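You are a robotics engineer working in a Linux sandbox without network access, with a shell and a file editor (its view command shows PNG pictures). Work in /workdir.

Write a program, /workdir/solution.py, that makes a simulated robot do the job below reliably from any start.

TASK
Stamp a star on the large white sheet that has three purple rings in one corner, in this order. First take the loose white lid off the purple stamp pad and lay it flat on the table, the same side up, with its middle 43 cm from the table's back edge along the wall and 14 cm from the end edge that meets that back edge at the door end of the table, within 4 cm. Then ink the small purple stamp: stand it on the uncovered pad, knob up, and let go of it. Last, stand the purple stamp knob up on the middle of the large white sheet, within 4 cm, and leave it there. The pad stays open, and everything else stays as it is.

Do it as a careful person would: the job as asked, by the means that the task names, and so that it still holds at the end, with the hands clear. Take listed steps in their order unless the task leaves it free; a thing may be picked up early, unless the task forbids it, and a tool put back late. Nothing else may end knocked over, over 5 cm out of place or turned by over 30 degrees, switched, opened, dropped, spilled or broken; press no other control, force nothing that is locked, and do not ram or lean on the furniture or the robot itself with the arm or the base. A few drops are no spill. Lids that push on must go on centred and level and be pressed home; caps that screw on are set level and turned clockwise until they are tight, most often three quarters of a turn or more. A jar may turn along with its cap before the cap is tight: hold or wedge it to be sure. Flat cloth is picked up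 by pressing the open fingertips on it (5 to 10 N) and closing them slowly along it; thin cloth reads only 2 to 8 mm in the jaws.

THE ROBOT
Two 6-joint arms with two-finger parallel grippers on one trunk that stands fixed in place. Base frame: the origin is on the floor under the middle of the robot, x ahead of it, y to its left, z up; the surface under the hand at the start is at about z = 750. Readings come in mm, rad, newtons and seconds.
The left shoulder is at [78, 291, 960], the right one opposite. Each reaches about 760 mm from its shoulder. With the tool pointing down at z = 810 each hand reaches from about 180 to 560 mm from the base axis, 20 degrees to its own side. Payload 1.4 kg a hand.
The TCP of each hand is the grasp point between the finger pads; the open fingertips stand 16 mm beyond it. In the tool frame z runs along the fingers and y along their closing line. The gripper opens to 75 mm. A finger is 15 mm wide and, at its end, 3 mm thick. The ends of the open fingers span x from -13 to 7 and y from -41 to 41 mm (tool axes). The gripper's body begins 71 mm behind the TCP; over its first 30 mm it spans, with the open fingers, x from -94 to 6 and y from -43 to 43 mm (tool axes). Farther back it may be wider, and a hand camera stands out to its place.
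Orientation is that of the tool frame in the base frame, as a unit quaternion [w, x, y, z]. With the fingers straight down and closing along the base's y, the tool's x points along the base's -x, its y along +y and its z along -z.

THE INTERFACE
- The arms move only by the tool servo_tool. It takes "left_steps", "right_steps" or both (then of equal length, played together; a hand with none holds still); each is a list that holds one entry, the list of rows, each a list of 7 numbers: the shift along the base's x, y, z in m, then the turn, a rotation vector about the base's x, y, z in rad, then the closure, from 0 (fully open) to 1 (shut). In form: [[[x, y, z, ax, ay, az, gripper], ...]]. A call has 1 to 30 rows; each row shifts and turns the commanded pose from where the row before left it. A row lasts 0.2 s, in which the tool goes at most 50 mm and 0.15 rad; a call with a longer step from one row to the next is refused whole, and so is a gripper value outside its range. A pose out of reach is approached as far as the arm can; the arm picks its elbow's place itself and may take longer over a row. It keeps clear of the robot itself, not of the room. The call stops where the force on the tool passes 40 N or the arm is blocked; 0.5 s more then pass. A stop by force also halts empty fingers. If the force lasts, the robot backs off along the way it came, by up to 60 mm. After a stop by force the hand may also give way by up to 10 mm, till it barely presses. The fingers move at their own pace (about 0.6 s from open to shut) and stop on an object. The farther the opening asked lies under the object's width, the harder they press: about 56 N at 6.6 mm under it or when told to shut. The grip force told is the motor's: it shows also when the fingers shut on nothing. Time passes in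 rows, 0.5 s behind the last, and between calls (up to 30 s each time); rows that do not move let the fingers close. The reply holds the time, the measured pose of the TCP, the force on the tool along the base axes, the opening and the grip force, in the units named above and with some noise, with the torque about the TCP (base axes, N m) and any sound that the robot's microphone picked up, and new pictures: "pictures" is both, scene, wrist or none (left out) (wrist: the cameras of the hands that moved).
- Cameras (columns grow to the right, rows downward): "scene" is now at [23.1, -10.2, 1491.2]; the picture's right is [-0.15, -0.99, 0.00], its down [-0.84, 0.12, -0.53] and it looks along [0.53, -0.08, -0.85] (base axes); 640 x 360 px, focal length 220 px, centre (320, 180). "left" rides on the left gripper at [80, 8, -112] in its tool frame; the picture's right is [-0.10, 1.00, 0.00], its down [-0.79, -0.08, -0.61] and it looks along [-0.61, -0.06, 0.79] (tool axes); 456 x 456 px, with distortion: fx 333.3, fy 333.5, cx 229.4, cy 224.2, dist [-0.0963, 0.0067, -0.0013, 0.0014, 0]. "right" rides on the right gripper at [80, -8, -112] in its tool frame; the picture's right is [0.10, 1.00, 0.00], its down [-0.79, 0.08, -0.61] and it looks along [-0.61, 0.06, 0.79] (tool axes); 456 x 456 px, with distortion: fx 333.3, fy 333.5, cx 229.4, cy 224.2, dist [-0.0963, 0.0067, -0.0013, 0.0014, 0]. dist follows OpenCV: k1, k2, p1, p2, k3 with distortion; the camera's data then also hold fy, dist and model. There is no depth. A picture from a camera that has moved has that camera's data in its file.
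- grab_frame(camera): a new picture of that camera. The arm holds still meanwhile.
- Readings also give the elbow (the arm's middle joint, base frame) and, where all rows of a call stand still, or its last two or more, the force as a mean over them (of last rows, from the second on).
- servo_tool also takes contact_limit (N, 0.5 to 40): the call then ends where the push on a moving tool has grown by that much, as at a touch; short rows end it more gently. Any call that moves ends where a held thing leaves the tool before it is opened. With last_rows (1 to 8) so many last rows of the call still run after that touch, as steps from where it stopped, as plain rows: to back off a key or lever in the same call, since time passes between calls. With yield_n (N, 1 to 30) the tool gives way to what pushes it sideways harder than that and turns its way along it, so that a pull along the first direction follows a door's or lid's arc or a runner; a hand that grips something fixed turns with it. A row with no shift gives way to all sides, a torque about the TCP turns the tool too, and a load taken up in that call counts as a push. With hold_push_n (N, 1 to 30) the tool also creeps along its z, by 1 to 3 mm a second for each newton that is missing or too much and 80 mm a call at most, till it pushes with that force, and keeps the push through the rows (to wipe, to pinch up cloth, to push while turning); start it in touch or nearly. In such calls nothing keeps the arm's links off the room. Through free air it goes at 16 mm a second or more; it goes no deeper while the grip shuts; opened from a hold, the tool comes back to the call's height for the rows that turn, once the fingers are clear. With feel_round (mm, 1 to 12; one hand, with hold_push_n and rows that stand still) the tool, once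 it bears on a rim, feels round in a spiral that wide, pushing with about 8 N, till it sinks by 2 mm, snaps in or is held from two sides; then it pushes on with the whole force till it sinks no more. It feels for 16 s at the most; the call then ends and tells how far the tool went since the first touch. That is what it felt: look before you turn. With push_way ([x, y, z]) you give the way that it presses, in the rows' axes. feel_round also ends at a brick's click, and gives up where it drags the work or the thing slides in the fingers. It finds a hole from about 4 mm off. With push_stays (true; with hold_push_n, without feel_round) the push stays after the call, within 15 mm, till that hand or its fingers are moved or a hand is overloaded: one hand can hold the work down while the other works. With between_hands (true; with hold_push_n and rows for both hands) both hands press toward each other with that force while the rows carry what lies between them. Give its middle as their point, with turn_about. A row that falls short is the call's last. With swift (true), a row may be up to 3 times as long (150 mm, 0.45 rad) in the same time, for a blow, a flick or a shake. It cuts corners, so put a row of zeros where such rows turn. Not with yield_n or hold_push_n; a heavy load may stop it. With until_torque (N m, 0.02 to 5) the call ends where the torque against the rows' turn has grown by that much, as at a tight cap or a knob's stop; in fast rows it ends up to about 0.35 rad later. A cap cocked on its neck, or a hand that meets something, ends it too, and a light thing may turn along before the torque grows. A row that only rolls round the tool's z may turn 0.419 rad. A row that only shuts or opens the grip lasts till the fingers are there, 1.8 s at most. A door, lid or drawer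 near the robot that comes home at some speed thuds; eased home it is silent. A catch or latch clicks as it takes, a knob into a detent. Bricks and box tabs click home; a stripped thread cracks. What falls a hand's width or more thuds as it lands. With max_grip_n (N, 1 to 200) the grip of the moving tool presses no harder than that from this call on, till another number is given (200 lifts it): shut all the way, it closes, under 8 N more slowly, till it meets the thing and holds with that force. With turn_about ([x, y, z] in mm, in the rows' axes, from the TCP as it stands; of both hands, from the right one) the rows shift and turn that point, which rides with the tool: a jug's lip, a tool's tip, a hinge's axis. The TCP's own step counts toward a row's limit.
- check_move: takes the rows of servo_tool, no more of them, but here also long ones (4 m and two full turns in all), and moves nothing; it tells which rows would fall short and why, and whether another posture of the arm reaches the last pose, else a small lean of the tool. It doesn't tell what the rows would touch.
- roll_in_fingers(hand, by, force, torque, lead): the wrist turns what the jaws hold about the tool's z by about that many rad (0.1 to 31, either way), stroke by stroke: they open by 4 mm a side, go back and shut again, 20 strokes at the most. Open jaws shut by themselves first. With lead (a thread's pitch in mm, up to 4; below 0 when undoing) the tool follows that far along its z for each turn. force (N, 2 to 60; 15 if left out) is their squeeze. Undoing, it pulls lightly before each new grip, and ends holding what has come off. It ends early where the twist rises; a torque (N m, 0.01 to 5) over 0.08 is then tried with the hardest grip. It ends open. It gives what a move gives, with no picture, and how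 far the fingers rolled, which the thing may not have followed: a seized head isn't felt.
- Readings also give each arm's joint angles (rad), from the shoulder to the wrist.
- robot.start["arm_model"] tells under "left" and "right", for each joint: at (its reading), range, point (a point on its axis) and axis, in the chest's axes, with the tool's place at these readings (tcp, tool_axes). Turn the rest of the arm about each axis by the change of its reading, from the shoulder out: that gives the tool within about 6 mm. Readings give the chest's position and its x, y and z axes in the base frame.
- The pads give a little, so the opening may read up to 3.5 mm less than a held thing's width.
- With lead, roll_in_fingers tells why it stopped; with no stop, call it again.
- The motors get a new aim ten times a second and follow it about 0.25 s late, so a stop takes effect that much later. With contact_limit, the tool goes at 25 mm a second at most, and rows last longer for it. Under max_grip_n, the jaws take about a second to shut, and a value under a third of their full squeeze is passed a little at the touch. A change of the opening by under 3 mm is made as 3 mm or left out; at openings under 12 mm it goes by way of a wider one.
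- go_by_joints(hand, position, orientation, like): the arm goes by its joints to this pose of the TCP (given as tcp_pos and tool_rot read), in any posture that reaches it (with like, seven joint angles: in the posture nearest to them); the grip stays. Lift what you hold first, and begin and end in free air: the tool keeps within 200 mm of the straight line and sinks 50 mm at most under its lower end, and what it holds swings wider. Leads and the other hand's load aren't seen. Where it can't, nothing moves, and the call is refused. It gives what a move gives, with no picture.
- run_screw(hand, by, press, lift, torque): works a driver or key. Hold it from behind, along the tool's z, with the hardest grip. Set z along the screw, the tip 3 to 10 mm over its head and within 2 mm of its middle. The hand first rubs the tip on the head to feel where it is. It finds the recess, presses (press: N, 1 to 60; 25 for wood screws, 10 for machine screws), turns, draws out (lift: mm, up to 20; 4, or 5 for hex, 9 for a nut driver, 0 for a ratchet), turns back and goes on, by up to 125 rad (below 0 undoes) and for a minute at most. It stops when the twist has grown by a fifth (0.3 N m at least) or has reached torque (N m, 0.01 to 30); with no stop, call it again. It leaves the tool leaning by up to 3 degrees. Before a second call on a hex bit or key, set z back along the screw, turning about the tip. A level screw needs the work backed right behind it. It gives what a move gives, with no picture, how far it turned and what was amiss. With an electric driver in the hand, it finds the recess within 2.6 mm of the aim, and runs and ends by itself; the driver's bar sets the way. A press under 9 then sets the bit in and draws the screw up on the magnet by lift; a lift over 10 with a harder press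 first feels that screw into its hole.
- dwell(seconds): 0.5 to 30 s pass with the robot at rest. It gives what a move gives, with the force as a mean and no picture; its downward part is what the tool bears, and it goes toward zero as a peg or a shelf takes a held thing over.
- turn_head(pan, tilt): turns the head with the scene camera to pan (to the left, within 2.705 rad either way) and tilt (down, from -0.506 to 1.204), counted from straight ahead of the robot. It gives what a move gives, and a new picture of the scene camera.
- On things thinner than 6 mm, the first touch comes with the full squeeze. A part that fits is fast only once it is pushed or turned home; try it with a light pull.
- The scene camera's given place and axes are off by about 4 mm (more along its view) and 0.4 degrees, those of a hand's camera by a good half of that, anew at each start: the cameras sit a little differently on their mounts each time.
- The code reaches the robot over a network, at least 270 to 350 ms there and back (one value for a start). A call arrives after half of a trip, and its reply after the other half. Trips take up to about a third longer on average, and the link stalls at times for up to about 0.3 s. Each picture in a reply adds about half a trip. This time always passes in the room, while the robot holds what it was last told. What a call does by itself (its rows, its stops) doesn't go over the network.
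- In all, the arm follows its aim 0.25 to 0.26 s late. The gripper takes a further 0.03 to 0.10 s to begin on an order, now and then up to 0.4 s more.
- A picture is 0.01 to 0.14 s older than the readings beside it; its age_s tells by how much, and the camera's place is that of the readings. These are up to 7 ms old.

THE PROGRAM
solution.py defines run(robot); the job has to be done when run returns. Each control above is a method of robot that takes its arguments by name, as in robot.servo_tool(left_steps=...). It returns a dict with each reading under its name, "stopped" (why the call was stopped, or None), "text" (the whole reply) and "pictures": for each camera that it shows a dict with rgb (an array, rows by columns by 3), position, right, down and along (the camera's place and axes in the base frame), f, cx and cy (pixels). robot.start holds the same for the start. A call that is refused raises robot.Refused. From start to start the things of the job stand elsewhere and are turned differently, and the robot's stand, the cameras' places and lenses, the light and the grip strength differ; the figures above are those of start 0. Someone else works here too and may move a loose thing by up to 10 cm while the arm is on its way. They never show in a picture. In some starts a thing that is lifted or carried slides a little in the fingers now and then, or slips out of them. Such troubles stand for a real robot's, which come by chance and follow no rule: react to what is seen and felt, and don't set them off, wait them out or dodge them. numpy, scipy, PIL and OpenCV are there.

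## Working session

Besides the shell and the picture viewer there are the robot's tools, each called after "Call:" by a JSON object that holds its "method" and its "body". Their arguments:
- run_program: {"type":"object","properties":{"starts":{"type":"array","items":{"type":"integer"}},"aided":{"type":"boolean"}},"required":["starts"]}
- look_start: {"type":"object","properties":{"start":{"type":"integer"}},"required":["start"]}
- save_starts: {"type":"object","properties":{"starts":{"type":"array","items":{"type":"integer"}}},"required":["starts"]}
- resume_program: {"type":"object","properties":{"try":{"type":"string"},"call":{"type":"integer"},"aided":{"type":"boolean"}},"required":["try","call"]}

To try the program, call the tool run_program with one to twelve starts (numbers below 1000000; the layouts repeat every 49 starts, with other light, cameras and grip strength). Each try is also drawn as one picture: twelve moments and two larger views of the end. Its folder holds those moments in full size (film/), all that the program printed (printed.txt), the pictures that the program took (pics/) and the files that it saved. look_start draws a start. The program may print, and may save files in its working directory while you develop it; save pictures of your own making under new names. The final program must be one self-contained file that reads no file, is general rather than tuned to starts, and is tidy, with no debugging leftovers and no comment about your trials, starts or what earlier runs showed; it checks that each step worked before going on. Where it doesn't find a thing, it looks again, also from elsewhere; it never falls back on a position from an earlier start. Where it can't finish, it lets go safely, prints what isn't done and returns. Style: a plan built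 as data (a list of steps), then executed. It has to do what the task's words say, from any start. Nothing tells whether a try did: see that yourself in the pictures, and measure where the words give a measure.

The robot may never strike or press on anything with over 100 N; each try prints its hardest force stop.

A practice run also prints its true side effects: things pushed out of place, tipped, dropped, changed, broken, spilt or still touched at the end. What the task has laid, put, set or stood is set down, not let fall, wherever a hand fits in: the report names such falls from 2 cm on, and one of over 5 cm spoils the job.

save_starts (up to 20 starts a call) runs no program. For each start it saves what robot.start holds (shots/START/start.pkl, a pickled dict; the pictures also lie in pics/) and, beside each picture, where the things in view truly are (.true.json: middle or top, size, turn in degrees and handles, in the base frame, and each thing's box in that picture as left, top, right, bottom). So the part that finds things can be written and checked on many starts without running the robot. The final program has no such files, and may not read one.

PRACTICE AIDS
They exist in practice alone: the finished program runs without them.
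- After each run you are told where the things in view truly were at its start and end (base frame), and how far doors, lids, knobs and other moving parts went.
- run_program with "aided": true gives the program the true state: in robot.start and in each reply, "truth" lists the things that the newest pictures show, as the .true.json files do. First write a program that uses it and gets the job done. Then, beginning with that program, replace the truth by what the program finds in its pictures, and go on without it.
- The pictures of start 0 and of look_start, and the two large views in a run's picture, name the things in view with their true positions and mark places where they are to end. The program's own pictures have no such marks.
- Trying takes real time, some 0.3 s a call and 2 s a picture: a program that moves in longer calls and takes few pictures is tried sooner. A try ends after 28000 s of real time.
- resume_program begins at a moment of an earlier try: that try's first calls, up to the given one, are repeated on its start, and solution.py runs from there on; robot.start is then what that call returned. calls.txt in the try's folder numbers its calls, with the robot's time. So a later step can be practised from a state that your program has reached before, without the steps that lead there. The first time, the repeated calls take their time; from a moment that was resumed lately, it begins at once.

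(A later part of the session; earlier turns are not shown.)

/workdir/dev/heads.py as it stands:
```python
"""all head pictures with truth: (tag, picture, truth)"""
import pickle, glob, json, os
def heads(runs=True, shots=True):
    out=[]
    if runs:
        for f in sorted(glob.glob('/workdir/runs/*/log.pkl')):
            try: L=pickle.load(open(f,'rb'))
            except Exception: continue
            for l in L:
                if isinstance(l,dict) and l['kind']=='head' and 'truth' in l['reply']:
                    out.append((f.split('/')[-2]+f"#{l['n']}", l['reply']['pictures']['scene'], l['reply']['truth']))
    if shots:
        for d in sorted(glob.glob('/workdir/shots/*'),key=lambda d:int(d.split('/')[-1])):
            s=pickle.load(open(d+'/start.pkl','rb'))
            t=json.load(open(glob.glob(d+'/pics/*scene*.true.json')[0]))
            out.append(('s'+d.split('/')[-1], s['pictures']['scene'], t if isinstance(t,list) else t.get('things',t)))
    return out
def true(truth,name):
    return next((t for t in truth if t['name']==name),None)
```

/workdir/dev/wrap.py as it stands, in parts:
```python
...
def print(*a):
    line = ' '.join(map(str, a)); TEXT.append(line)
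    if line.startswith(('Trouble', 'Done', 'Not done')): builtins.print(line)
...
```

Call:
{"method": "run_program", "body": {"starts": [31,38,13,37,19], "aided": true}}

```text
start 31: the program ran to its end; ended at 440 s after 193 calls; force stops 0; side effects: star stamp tipped; picture: runs/019_start31/film.png
truly, at the start (base frame, mm): stamp pad lid middle [602.0, 84.0, 758.0], turned -19.0 degrees; door end table area top [357.0, 166.0, 750.0], turned -45.0 degrees; star stamp middle [559.0, -16.0, 763.0], turned 100.0 degrees; stamp pad middle [603.0, 85.0, 757.0], turned -19.0 degrees; stamped sheet middle [681.0, -154.0, 750.0], its own corners [[501.0, -184.0, 750.0], [649.0, -333.0, 750.0], [860.0, -124.0, 750.0], [712.0, 25.0, 750.0]], 100% lying open
truly, at the end (base frame, mm): stamp pad lid middle [356.0, 166.0, 756.0], turned -46.0 degrees; door end table area top [357.0, 166.0, 750.0], turned -45.0 degrees; star stamp middle [576.0, 17.0, 761.0], turned -174.0 degrees; stamp pad middle [601.0, 86.0, 757.0], turned -19.0 degrees; stamped sheet middle [681.0, -154.0, 750.0], its own corners [[501.0, -184.0, 750.0], [649.0, -333.0, 750.0], [860.0, -124.0, 750.0], [712.0, 25.0, 750.0]], 100% lying open
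dropping at pad offset (0, -32)
Trouble at 'stand the stamp on the pad': the stamp slipped out of the fingers
Trouble at 'stand the stamp on the pad': the stamp is not where it was seen
Trouble at 'stand the stamp on the pad': the stamp is not where it was seen
Trouble at 'stand the stamp on the pad': the stamp is not where it was seen
Trouble at 'stand the stamp on the pad': the stamp is not where it was seen
Trouble at 'stand the stamp on the pad': the stamp is not where it was seen
Trouble at 'stand the stamp on the pad': the stamp is not where it was seen
Trouble at 'stand the stamp on the pad': the stamp is not where it was seen
Trouble at 'stand the stamp on the pad': the stamp is not where it was seen
Trouble at 'stand the stamp on the pad': the stamp is not where it was seen
Trouble at 'stand the stamp on the pad': the stamp is not where it was seen
Trouble at 'stand the stamp on the pad': the stamp is not where it was seen
Trouble at 'stand the stamp on the pad': the stamp is not where it was seen
Trouble at 'stand the stamp on the pad': the stamp is not where it was seen
Trouble at 'stand the stamp on the pad': the stamp is not where it was seen
Trouble at 'stand the stamp on the pad': the stamp is not where it was seen
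Trouble at 'stand the stamp on the pad': the stamp is not where it was seen
Trouble at 'stand the stamp on the pad': the stamp is not where it was seen
Not done: stand the stamp on the pad; stand the stamp on the sheet

start 38: the program ran to its end; ended at 419 s after 195 calls; force stops 0; side effects: star stamp tipped; picture: runs/019_start38/film.png
truly, at the start (base frame, mm): stamp pad lid middle [602.0, 84.0, 758.0], turned -19.0 degrees; door end table area top [357.0, 166.0, 750.0], turned -45.0 degrees; star stamp middle [567.0, -85.0, 763.0], turned 131.0 degrees; stamp pad middle [603.0, 85.0, 757.0], turned -19.0 degrees; stamped sheet middle [681.0, -154.0, 750.0], its own corners [[501.0, -184.0, 750.0], [649.0, -333.0, 750.0], [860.0, -124.0, 750.0], [712.0, 25.0, 750.0]], 100% lying open
truly, at the end (base frame, mm): stamp pad lid middle [356.0, 150.0, 756.0], turned -46.0 degrees; door end table area top [357.0, 166.0, 750.0], turned -45.0 degrees; star stamp middle [573.0, 47.0, 767.0], turned 145.0 degrees; stamp pad middle [599.0, 86.0, 757.0], turned -19.0 degrees; stamped sheet middle [681.0, -154.0, 750.0], its own corners [[501.0, -184.0, 750.0], [649.0, -333.0, 750.0], [860.0, -124.0, 750.0], [712.0, 25.0, 750.0]], 100% lying open
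dropping at pad offset (-10, -36)
Trouble at 'stand the stamp on the pad': the stamp slipped out of the fingers
Trouble at 'stand the stamp on the pad': the stamp is not where it was seen
Trouble at 'stand the stamp on the pad': the stamp is not where it was seen
Trouble at 'stand the stamp on the pad': the stamp is not where it was seen
Trouble at 'stand the stamp on the pad': the stamp is not where it was seen
Trouble at 'stand the stamp on the pad': the stamp is not where it was seen
Trouble at 'stand the stamp on the pad': the stamp is not where it was seen
Trouble at 'stand the stamp on the pad': the stamp is not where it was seen
Trouble at 'stand the stamp on the pad': the stamp is not where it was seen
Trouble at 'stand the stamp on the pad': the stamp is not where it was seen
Trouble at 'stand the stamp on the pad': the stamp is not where it was seen
Trouble at 'stand the stamp on the pad': the stamp is not where it was seen
Trouble at 'stand the stamp on the pad': the stamp is not where it was seen
Trouble at 'stand the stamp on the pad': the stamp is not where it was seen
Trouble at 'stand the stamp on the pad': the stamp is not where it was seen
Trouble at 'stand the stamp on the pad': the stamp is not where it was seen
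Trouble at 'stand the stamp on the pad': the stamp is not where it was seen
Trouble at 'stand the stamp on the pad': the stamp is not where it was seen
Not done: stand the stamp on the pad; stand the stamp on the sheet

start 13: the program ran to its end; ended at 270 s after 121 calls; force stops 0; side effects: none; picture: runs/019_start13/film.png
truly, at the start (base frame, mm): stamp pad lid middle [602.0, 84.0, 758.0], turned -19.0 degrees; door end table area top [357.0, 166.0, 750.0], turned -45.0 degrees; star stamp middle [558.0, -70.0, 763.0], turned -179.0 degrees; stamp pad middle [603.0, 85.0, 757.0], turned -19.0 degrees; stamped sheet middle [681.0, -154.0, 750.0], its own corners [[501.0, -184.0, 750.0], [649.0, -333.0, 750.0], [860.0, -124.0, 750.0], [712.0, 25.0, 750.0]], 100% lying open
truly, at the end (base frame, mm): stamp pad lid middle [357.0, 164.0, 756.0], turned -43.0 degrees; door end table area top [357.0, 166.0, 750.0], turned -45.0 degrees; star stamp middle [678.0, -156.0, 764.0], turned -180.0 degrees; stamp pad middle [599.0, 85.0, 757.0], turned -18.0 degrees; stamped sheet middle [681.0, -154.0, 750.0], its own corners [[501.0, -184.0, 750.0], [649.0, -333.0, 750.0], [860.0, -124.0, 750.0], [712.0, 25.0, 750.0]], 100% lying open
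dropping at pad offset (-46, -5)
Trouble at 'stand the stamp on the pad': the stamp slipped out of the fingers
Done.

start 37: the program ran to its end; ended at 416 s after 196 calls; force stops 0; side effects: star stamp tipped; picture: runs/019_start37/film.png
truly, at the start (base frame, mm): stamp pad lid middle [602.0, 84.0, 758.0], turned -19.0 degrees; door end table area top [357.0, 166.0, 750.0], turned -45.0 degrees; star stamp middle [568.0, -5.0, 763.0], turned -118.0 degrees; stamp pad middle [603.0, 85.0, 757.0], turned -19.0 degrees; stamped sheet middle [681.0, -154.0, 750.0], its own corners [[501.0, -184.0, 750.0], [649.0, -333.0, 750.0], [860.0, -124.0, 750.0], [712.0, 25.0, 750.0]], 100% lying open
truly, at the end (base frame, mm): stamp pad lid middle [370.0, 165.0, 756.0], turned -45.0 degrees; door end table area top [357.0, 166.0, 750.0], turned -45.0 degrees; star stamp middle [589.0, 1.0, 761.0], turned 135.0 degrees; stamp pad middle [603.0, 85.0, 757.0], turned -18.0 degrees; stamped sheet middle [681.0, -154.0, 750.0], its own corners [[501.0, -184.0, 750.0], [649.0, -333.0, 750.0], [860.0, -124.0, 750.0], [712.0, 25.0, 750.0]], 100% lying open
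dropping at pad offset (0, -39)
Trouble at 'stand the stamp on the pad': the stamp slipped out of the fingers
Trouble at 'stand the stamp on the pad': the stamp is not where it was seen
Trouble at 'stand the stamp on the pad': the stamp is not where it was seen
Trouble at 'stand the stamp on the pad': the stamp is not where it was seen
Trouble at 'stand the stamp on the pad': the stamp is not where it was seen
Trouble at 'stand the stamp on the pad': the stamp is not where it was seen
Trouble at 'stand the stamp on the pad': the stamp is not where it was seen
Trouble at 'stand the stamp on the pad': the stamp is not where it was seen
Trouble at 'stand the stamp on the pad': the stamp is not where it was seen
Trouble at 'stand the stamp on the pad': the stamp is not where it was seen
Trouble at 'stand the stamp on the pad': the stamp is not where it was seen
Trouble at 'stand the stamp on the pad': the stamp is not where it was seen
Trouble at 'stand the stamp on the pad': the stamp is not where it was seen
Trouble at 'stand the stamp on the pad': the stamp is not where it was seen
Trouble at 'stand the stamp on the pad': the stamp is not where it was seen
Trouble at 'stand the stamp on the pad': the stamp is not where it was seen
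Trouble at 'stand the stamp on the pad': the stamp is not where it was seen
Trouble at 'stand the stamp on the pad': the stamp is not where it was seen
Not done: stand the stamp on the pad; stand the stamp on the sheet

start 19: the program ran to its end; ended at 441 s after 199 calls; force stops 0; side effects: star stamp tipped; picture: runs/019_start19/film.png
truly, at the start (base frame, mm): stamp pad lid middle [602.0, 84.0, 758.0], turned -19.0 degrees; door end table area top [357.0, 166.0, 750.0], turned -45.0 degrees; star stamp middle [602.0, -28.0, 763.0], turned 57.0 degrees; stamp pad middle [603.0, 85.0, 757.0], turned -19.0 degrees; stamped sheet middle [681.0, -154.0, 750.0], its own corners [[501.0, -184.0, 750.0], [649.0, -333.0, 750.0], [860.0, -124.0, 750.0], [712.0, 25.0, 750.0]], 100% lying open
truly, at the end (base frame, mm): stamp pad lid middle [361.0, 182.0, 756.0], turned -45.0 degrees; door end table area top [357.0, 166.0, 750.0], turned -45.0 degrees; star stamp middle [557.0, 20.0, 761.0], turned -64.0 degrees; stamp pad middle [600.0, 86.0, 757.0], turned -18.0 degrees; stamped sheet middle [681.0, -154.0, 750.0], its own corners [[501.0, -184.0, 750.0], [649.0, -333.0, 750.0], [860.0, -124.0, 750.0], [712.0, 25.0, 750.0]], 100% lying open
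Trouble at 'stand the stamp on the pad': the stamp is not where it was seen
dropping at pad offset (-20, -34)
Trouble at 'stand the stamp on the pad': the stamp slipped out of the fingers
Trouble at 'stand the stamp on the pad': the stamp is not where it was seen
Trouble at 'stand the stamp on the pad': the stamp is not where it was seen
Trouble at 'stand the stamp on the pad': the stamp is not where it was seen
Trouble at 'stand the stamp on the pad': the stamp is not where it was seen
Trouble at 'stand the stamp on the pad': the stamp is not where it was seen
Trouble at 'stand the stamp on the pad': the stamp is not where it was seen
Trouble at 'stand the stamp on the pad': the stamp is not where it was seen
Trouble at 'stand the stamp on the pad': the stamp is not where it was seen
Trouble at 'stand the stamp on the pad': the stamp is not where it was seen
Trouble at 'stand the stamp on the pad': the stamp is not where it was seen
Trouble at 'stand the stamp on the pad': the stamp is not where it was seen
Trouble at 'stand the stamp on the pad': the stamp is not where it was seen
Trouble at 'stand the stamp on the pad': the stamp is not where it was seen
Trouble at 'stand the stamp on the pad': the stamp is not where it was seen
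Trouble at 'stand the stamp on the pad': the stamp is not where it was seen
Trouble at 'stand the stamp on the pad': the stamp is not where it was seen
Not done: stand the stamp on the pad; stand the stamp on the sheet
```

```bash
cd /workdir/dev; cat > slides.py <<'E'
import pickle,glob,numpy as np
from scipy.spatial.transform import Rotation
from heads import true
np.set_printoptions(precision=0,suppress=True)
n={'star stamp':0,'stamp pad lid':0}
for f in sorted(glob.glob('/workdir/runs/01[3-8]*/log.pkl')):
    L=[l for l in pickle.load(open(f,'rb')) if l['kind']=='call' and l['control']=='servo_tool']
    ref=None; ev=[]
    for l in L:
        h='left' if 'left_steps' in l['args'] else 'right'; r=l['reply']; w=r[h+'_gripper_width']
        if 'max_grip_n' in l['args']:
            name='star stamp' if w<30 else 'stamp pad lid'; ref='new'; t0=r['t']; n[name]+=1; continue
        if ref is None: continue
        if r['stopped'] and 'left the tool' in r['stopped']: ev.append(f"{name[-5:]} OUT +{r['t']-t0:.0f}s"); ref=None; continue
        if r[h+'_grasp_force']<3: ref=None; continue
        t=true(r.get('truth',[]),name)
        if not t: continue
        rel=np.array(t['centre'])-r[h+'_tcp_pos']; cur=(rel,t['tilt'],w)
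        if ref!='new' and t['foot_top_z'][0]>752 and (abs(rel[2]-ref[0][2])>2.6 or abs(t['tilt']-ref[1])>3): ev.append(f"{name[-5:]} +{r['t']-t0:.0f}s d{rel-ref[0]} tilt{t['tilt']} w{w}")
        ref=cur
    if ev: print(f.split('/')[-2],'; '.join(ev))
print(n)
E
python3 slides.py
```

```text
013_start11 stamp +12s d[-1.  0. -0.] tilt1 w11.5
014_start11 d lid OUT +9s
015_start10 d lid OUT +6s
016_start14 d lid OUT +12s
016_start20 d lid +14s d[-3. -6.  3.] tilt2 w64.6
017_start26 d lid OUT +9s; d lid OUT +6s
018_start38 stamp +8s d[-1.  3.  3.] tilt1 w11.9
{'star stamp': 94, 'stamp pad lid': 67}
```

```bash
cd /workdir; ls dev runs | head -80; wc -l dev/main.py; sed -n 1,330p dev/main.py
```

```text
dev:
base.py
cam.py
cap.py
core.py
dbg.py
dh.py
drop.py
heads.py
held.py
held2.py
hyp.py
ident.py
kin.py
lidcol.py
main.py
main_v1.py
main_v2.py
main_v3.py
main_v4.py
mk.sh
mont.py
mount.py
outer.py
outer2.py
play.py
shape.py
show.py
slides.py
sum.py
testhead.py
wrap.py

runs:
002_start1
004_start0
005_start0
006_start0
007_start1
008_start0
009_start0
010_start0
011_start1
012_start0
012_start1
013_start11
013_start2
013_start5
013_start6
014_start11
014_start12
014_start15
014_start2
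014_start21
014_start3
015_start0
015_start10
015_start4
015_start7
015_start8
015_start9
016_start13
016_start14
016_start16
016_start17
016_start18
016_start19
016_start20
016_start22
016_start23
016_start24
017_start25
017_start26
017_start27
017_start28
017_start29
017_start30
017_start31
017_start32
017_start33
880 dev/main.py
"""Uncover the purple stamp pad, ink the purple stamp and stand it on the large white sheet.

The head camera finds the things and the table's corner. Each hand then fits the things' outlines in its
own camera, which also tells how far the hand lies from its readings. Units: mm, degrees, newtons.
"""
from collections import deque, namedtuple
from contextlib import suppress

import cv2
import numpy as np
from scipy.ndimage import map_coordinates, maximum_filter1d
from scipy.optimize import least_squares
from scipy.spatial.transform import Rotation

TABLE, WORK_RADIUS = 750.0, 900.0
LID_FROM_BACK_EDGE, LID_FROM_END_EDGE = 430.0, 140.0
UP = np.array([0.0, 0.0, 1.0])
DOWN = np.r_[-UP, 0, 0, 0]


class Failed(Exception):
    """A step did not work out."""


# ---------------------------------------------------------------- geometry

def turn(rotvec):
    return Rotation.from_rotvec(rotvec, degrees=True).as_matrix()


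def heading(azimuth):
    return np.array([np.cos(np.radians(azimuth)), np.sin(np.radians(azimuth)), 0.0])


def azimuth_of(vector):
    return np.degrees(np.arctan2(vector[1], vector[0]))


def apart(a, b):
    return np.linalg.norm((a - b)[:2])


def gap(start, end):
    """The shift (mm) and turn (rad) from one pose to another."""
    return np.r_[end[0] - start[0], Rotation.from_matrix(end[1] @ start[1].T).as_rotvec()]


def tool_axes(azimuth, lean):
    """Fingers leaning from straight down toward the azimuth, with their closing line level."""
    return turn(azimuth * UP) @ turn([0, -lean, 0]) @ np.diag([-1.0, 1.0, -1.0])


def closure_for(opening):
    return 1 - opening / FULL_OPENING


def prism(profile, x0, x1):
    return np.array([(x, y, z) for x in (x0, x1) for y, z in profile], float)


def lathe(profile):
    return np.array([r * heading(a) + z * UP for r, z in profile for a in range(0, 360, 15)])


# Each thing as convex parts in its own axes, from the middle of its foot.
LID_WALL = [(-31.5, 12.7), (31.5, 12.7), (31.5, 0), (-24, 0), (-31.5, 8.4)]
LID_PLATE = [(-31.5, 12.7), (25.3, 12.7), (25.3, 11.7), (-31.5, 8.4)]
SHAPES = {
    "lid": [prism(LID_PLATE, -46, 46), prism(LID_WALL, -46, -44), prism(LID_WALL, 44, 46)],
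    "pad": [prism([(-30, 0), (30, 0), (30, 13), (-30, 13)], -43, 43)],
    "stamp": [lathe([(13.8, 2.4), (13.8, 7.4)]), lathe([(7.8, 7.4), (6.6, 25.6), (4.7, 27)])],
    "sheet": [prism([(-105, 0), (105, 0)], -148.5, 148.5)],
}
COLOURS = {"lid": "white", "sheet": "white", "pad": "purple", "stamp": "lilac"}
LID_ON_PAD, INK_HEIGHT = 2.3, 12.5

# One finger in the tool's axes, with y from its inner face: its outline as the hand camera sees it, and its bulk.
FINGER_OUTLINE = np.array([(-37.1, 0, -30), (-24.9, 0, -10), (-16.4, 0, 3), (-5.4, 0, 15), (7.2, 0.3, 16),
                           (7, 3.6, 9), (8, 6, -12), (10, 9.9, -28), (11.5, 14.9, -44)])
FINGER_BULK = np.vstack([FINGER_OUTLINE, [(-55, 0, -62), (13, 0, -62), (13, 28, -62)]])
FINGERTIP = np.array([6.5, 0.0, 16.0])
FULL_OPENING = 75.0
CAMERA, CAMERA_LOWEST = np.array([80.0, 0.0, -112.0]), TABLE + 27.0

# How far a fit may turn and shift a thing (about and along the base's x, y, z).
FIXED = np.zeros(6)
STANDING = np.array([0, 0, 8, 25, 25, 0.0])
PROPPED = np.array([6, 6, 8, 25, 25, 5.0])
HELD = np.array([5, 5, 5, 5, 5, 5.0])


class Thing:
    def __init__(self, name, foot, yaw=0.0):
        self.name, self.foot, self.axes = name, np.array(foot, float), turn(yaw * UP)

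    @property
    def yaw(self):
        return azimuth_of(self.axes[:, 0])

    def place(self, points, change=FIXED):
        return np.asarray(points, float) @ (turn(change[:3]) @ self.axes).T + self.foot + change[3:]

    def holds(self, points, margin=0.0):
        """Whether the points lie over the thing, at least the margin inside its edges."""
        half = np.abs(np.vstack(SHAPES[self.name])).max(0)
        return (np.abs((points - self.foot) @ self.axes) < half - margin)[..., :2].all(-1)


# ---------------------------------------------------------------- pictures

class View:
    """A picture with its camera. `error` is how the camera's carrier is turned and shifted from its reading."""

    def __init__(self, picture, grey, carrier=None, mount=np.zeros(3)):
        self.size = np.array(picture["rgb"].shape[1::-1])
        self.carrier = carrier or (np.array(picture["position"]), np.eye(3))
        self.origin = np.array(picture["position"]) + self.carrier[1] @ mount
        self.axes = Rotation.from_matrix([picture[k] for k in ("right", "down", "along")]).as_matrix()
        self.focal = np.array([picture["f"], picture.get("fy", picture["f"])])
        self.centre = np.array([picture["cx"], picture["cy"]])
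        self.dist = np.array(picture.get("dist", np.zeros(5)), float)
        self.error = np.zeros(6)
        self.hidden = np.zeros(picture["rgb"].shape[:2], np.uint8)
        r, g, b = cv2.split(cv2.GaussianBlur((picture["rgb"] * (grey.mean() / grey)).astype(np.float32), (0, 0), 0.8))
        white = (r + g + b) / 3
        self.maps = {"white": white, "purple": b - g, "brown": (r - np.maximum(g, b)) / (white + 10),
                     "lilac": np.clip(4 * np.minimum(r - g, b - g) - 0.2 * white, 0, r),
                     "mauve": np.clip(4 * np.minimum(2 * (r - g), b - g), 0, g),
                     "cool": 100 * (b - r) / (white + 10), "shade": 100 * np.log(white + 10)}

    def project(self, points, error=None):
        error = self.error if error is None else error
        p, R = self.carrier
        as_read = ((points - p) @ R - error[3:]) @ turn(error[:3]) @ R.T + p
        cam = (as_read - self.origin) @ self.axes.T
        x, y = (np.clip(cam[..., k] / np.maximum(cam[..., 2], 1.0), -1.7, 1.7) for k in (0, 1))
        k1, k2, p1, p2, k3 = self.dist
        r2 = x * x + y * y
        radial = 1 + r2 * (k1 + r2 * (k2 + r2 * k3))
        bent = np.stack([x * radial + 2 * p1 * x * y + p2 * (r2 + 2 * x * x),
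                         y * radial + p1 * (r2 + 2 * y * y) + 2 * p2 * x * y], -1)
        return bent * self.focal + self.centre

    def sample(self, colour, uv):
        return map_coordinates(self.maps[colour], [uv[..., 1], uv[..., 0]], order=1, mode="nearest")

    def contrast(self, colour, uv, normals, width):
        return self.sample(colour, uv - width * normals) - self.sample(colour, uv + width * normals)

    def sees(self, uv):
        px = np.clip(np.round(uv).astype(int), 0, self.size - 1)
        return (uv > 2).all(-1) & (uv < self.size - 3).all(-1) & (self.hidden[px[..., 1], px[..., 0]] == 0)

    def project_tool(self, points):
        return self.project(points @ self.carrier[1].T + self.carrier[0], np.zeros(6))

    def hide(self, uv):
        """Leave out the part of the picture that these pixels span, with a margin."""
        hull = cv2.convexHull(np.round(uv).astype(np.int32))
        cv2.fillConvexPoly(self.hidden, hull, 1)
        cv2.polylines(self.hidden, [hull], True, 1, thickness=9)

    def hide_gripper(self, opening):
        for side in (-1, 1):
            self.hide(self.project_tool((FINGER_BULK + [0, opening / 2, 0]) * [1, side, 1]))
        self.hidden[int(0.71 * self.size[1]):] = 1

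    def mount_offset(self, opening):
        """How far a hand camera sits from its given place, found from where it sees the two fingers."""
        shares = ((np.arange(6) + 0.5) / 6)[:, None]
        ways = np.repeat(np.diff(FINGER_OUTLINE, axis=0), len(shares), 0)
        one = np.vstack([a + shares * (b - a) for a, b in zip(FINGER_OUTLINE, FINGER_OUTLINE[1:])]) + [0, opening / 2, 0]
        points, ways = np.vstack([one * [1, -1, 1], one]), np.vstack([ways * [1, -1, 1], -ways])
        normals = normals_of(self.project_tool(points + 0.01 * ways) - self.project_tool(points))
        normals *= np.sign(normals[0, 0])
        best = np.zeros(3)
        for span, step, width in ((8, 1.0, 2.5), (1.2, 0.3, 1.2)):
            offsets = best + grid(span, step, 3)
            uv = self.project_tool(points - offsets[:, None])
            cool, shade = (self.contrast(colour, uv, normals, width) for colour in ("cool", "shade"))
            best = offsets[np.sqrt(np.hypot(np.maximum(cool, 0), 0.3 * shade)).mean(1).argmax()]
        return best

    def hulls(self, thing):
        return [cv2.convexHull(self.project(thing.place(part)).astype(np.float32)) for part in SHAPES[thing.name]]

    def outline(self, thing, others):
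        """The outline of a thing as far as it shows: points in its own axes, their pixels, outward normals."""
        order = ("sheet", "pad", "lid", "stamp")
        covers = [h for o in others if order.index(o.name) > order.index(thing.name) for h in self.hulls(o)]
        hulls, rows = self.hulls(thing), []
        for k, part in enumerate(SHAPES[thing.name]):
            corners = self.project(thing.place(part)).astype(np.float32)
            ring = cv2.convexHull(corners, returnPoints=False)[:, 0]
            for a, b in zip(ring, np.roll(ring, -1)):
                count = min(50, int(np.linalg.norm(corners[a] - corners[b]) / 4 + 0.85))
                if not count:
                    continue
                points = part[a] + ((np.arange(count) + 0.5) / count)[:, None] * (part[b] - part[a])
                uv = self.project(thing.place(points))
                normals = normals_of(self.project(thing.place(points + 0.01 * (part[b] - part[a]))) - uv)
                for point, at, normal in zip(points, uv, normals):
                    beside = tuple(map(float, at + 1.5 * normal))
                    if (all(cv2.pointPolygonTest(h, beside, False) < 0 for j, h in enumerate(hulls) if j != k)
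                            and all(cv2.pointPolygonTest(h, beside, True) < -3 for h in covers)):
                        rows.append(np.r_[point, at, normal])
        rows = np.array(rows).reshape(-1, 7)
        rows = rows[self.sees(rows[:, 3:5]) & rows[:, 5:].any(1)]
        return rows[:, :3], rows[:, 3:5], rows[:, 5:]

    def edges(self, colour, uv, normals, reach):
        """Where a colour falls off most along each normal, and whether that is a clear edge. On a white thing an edge
        counts the more the darker it is beyond, so that the edge of a shaded face isn't taken for the outline."""
        offsets = np.arange(-reach - 0.5, reach + 0.6, 0.5)
        probes = uv[:, None] + offsets[:, None] * normals[:, None]
        fall = self.contrast(colour, probes, normals[:, None], 0.5) * self.sees(probes)
        worth = fall[:, 1:-1] * (fall[:, 1:-1] == maximum_filter1d(fall[:, 1:-1], 5, axis=1))
        if colour == "white":
            worth /= (self.sample(colour, probes[:, 1:-1] + 3 * normals[:, None]) + 20) ** 2
        k = worth.argmax(1) + 1
        a, b, c = (fall[np.arange(len(k)), k + d] for d in (-1, 0, 1))
        shift = offsets[k] + 0.25 * np.clip((a - c) / np.minimum(a - 2 * b + c, -1e-6), -1, 1)
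        return uv + normals * shift[:, None], b > 2.5

    def tolerance(self, thing):
        """By how many pixels an edge may miss the thing's outline."""
        return max(1.2, 0.7 * self.focal[0] / np.linalg.norm(thing.foot - self.origin))

    def common_shift(self, things, span):
        """The shift in the picture that lays the things' outlines best on their edges."""
        shifts = grid(span, 3, 2)
        score = np.zeros(len(shifts))
        for thing in things:
            _, uv, normals = self.outline(thing, things)
            moved = uv + shifts[:, None]
            fall = self.contrast(COLOURS[thing.name], moved, normals, 3) * self.sees(moved)
            score += np.sqrt(np.clip(fall, 0, 60)).sum(1) / np.sqrt(len(uv) + 20)
        return shifts[(score * (1 - 0.1 * np.linalg.norm(shifts, axis=1) / span)).argmax()]

    def fit(self, freedom, doubt, span=0, reaches=(9, 6, 3, 2)):
        """Fit the view's error (within `doubt`: degrees, mm) and the poses of the things (keys of `freedom`)
        to the picture's edges. Gives for each thing the share of its outline that was matched."""
        things = list(freedom)
        sigma = np.array([np.repeat(doubt, 3)] + [freedom[t] for t in things], float)
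        free, start, spent = sigma > 0, self.error.copy(), np.zeros(sigma.shape)
        shift = self.common_shift(things, span) if span else np.zeros(2)

        def changes(step):
            change = np.zeros(sigma.shape)
            change[free] = step * sigma[free]
            return change

        def misses(change):
            return [((self.project(thing.place(points, own), self.error + change[0]) - edge) * normals).sum(1)
                    for thing, own, (points, normals, edge, _) in zip(things, change[1:], matches)]

        def cost(step):
            miss = np.concatenate([m[match[3]] for m, match in zip(misses(changes(step)), matches)])
            return np.r_[0.7 * np.sign(miss) * np.sqrt(np.log1p((miss / scale) ** 2)), spent[free] / sigma[free] + step]

        for reach in reaches:
            matches = []
            for thing in things:
                points, uv, normals = self.outline(thing, things)
                matches.append((points, normals, *self.edges(COLOURS[thing.name], uv + shift, normals, reach)))
            scale, shift = max(0.7, reach / 4, np.linalg.norm(shift) / 4), np.zeros(2)
            change = changes(least_squares(cost, np.zeros(free.sum()), max_nfev=12).x)
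            left = misses(change)
            spent += change
            self.error = start + spent[0]
            for thing, own in zip(things, change[1:]):
                thing.foot, thing.axes = thing.foot + own[3:], turn(own[:3]) @ thing.axes
        return {thing.name: np.sum((np.abs(miss) < self.tolerance(thing)) & match[3]) / max(len(miss), 12)
                for thing, miss, match in zip(things, left, matches)}


def grid(span, step, dimensions):
    ticks = np.arange(-span, span + step / 2, step)
    return np.stack(np.meshgrid(*[ticks] * dimensions), -1).reshape(-1, dimensions)


def normals_of(ways):
    return ways[:, ::-1] * [1, -1] / (np.linalg.norm(ways, axis=1, keepdims=True) + 1e-9)


def opened(image, diameter):
    """The image without what is narrower than the diameter."""
    return cv2.morphologyEx(image, cv2.MORPH_OPEN, cv2.getStructuringElement(cv2.MORPH_ELLIPSE, (diameter, diameter)))


class TopView:
    """A picture of the head camera, laid out on the table's plane."""
    CELL = 2.5

    def __init__(self, picture):
        rgb = picture["rgb"].reshape(-1, 3).astype(float)
        self.view = View(picture, np.median(rgb[rgb.sum(1) > np.percentile(rgb.sum(1), 80)], 0))
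        self.points = np.stack(np.meshgrid(np.arange(100, 1150, self.CELL), np.arange(-600, 800, self.CELL), TABLE), -1)[:, :, 0]
        uv = self.view.project(self.points)
        self.seen = self.view.sees(uv)
        self.maps = {c: self.view.sample(c, uv) * self.seen for c in ("white", "purple", "mauve", "brown")}
        wood = cv2.GaussianBlur(self.maps["brown"], (0, 0), 2) > 0.06
        self.rim = max(self.blobs(wood, 5), key=cv2.contourArea, default=None)
        if self.rim is None:
            raise Failed("the table was not found")
        self.table = cv2.fillPoly(np.zeros(wood.shape, np.uint8), [self.rim], 1) > 0
        self.near = self.table & (np.linalg.norm(self.points[..., :2], axis=2) < WORK_RADIUS)
        self.wood_level = np.median(self.maps["white"][self.table & wood])

    @staticmethod
    def blobs(mask, thinnest):
        return cv2.findContours(opened(mask.astype(np.uint8), thinnest), cv2.RETR_EXTERNAL, cv2.CHAIN_APPROX_NONE)[0]

    def lowered(self, point, height):
        """The foot of what shows at this point of the plane and stands this high over it."""
        eye = self.view.origin
        return np.r_[(eye + (point - eye) * (1 - height / (eye[2] - TABLE)))[:2], TABLE]

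    def edge(self, azimuths):
        """Points along the table's longest straight edge against the wall that faces one of these azimuths."""
        inner = cv2.erode(self.seen.astype(np.uint8), np.ones((7, 7)), borderValue=0)
        rim = np.array([self.points[row, column] for column, row in self.rim[:, 0] if inner[row, column]]).reshape(-1, 3)
        middle, best = self.points[self.table].mean(0), (rim[:0], UP)
        for outward in map(heading, azimuths):
            depth = (rim - middle) @ outward
            count = np.convolve(np.histogram(depth, np.arange(0, 1000, 2))[0], np.ones(3), "same")
            best = max(best, (rim[np.abs(depth - 2 * count.argmax() - 1) < 5], outward), key=lambda b: len(b[0]))
        offsets = np.arange(-20.0, 12.0)
        probes = best[0][:, None] + offsets[:, None] * best[1]
        uv = self.view.project(probes)
```

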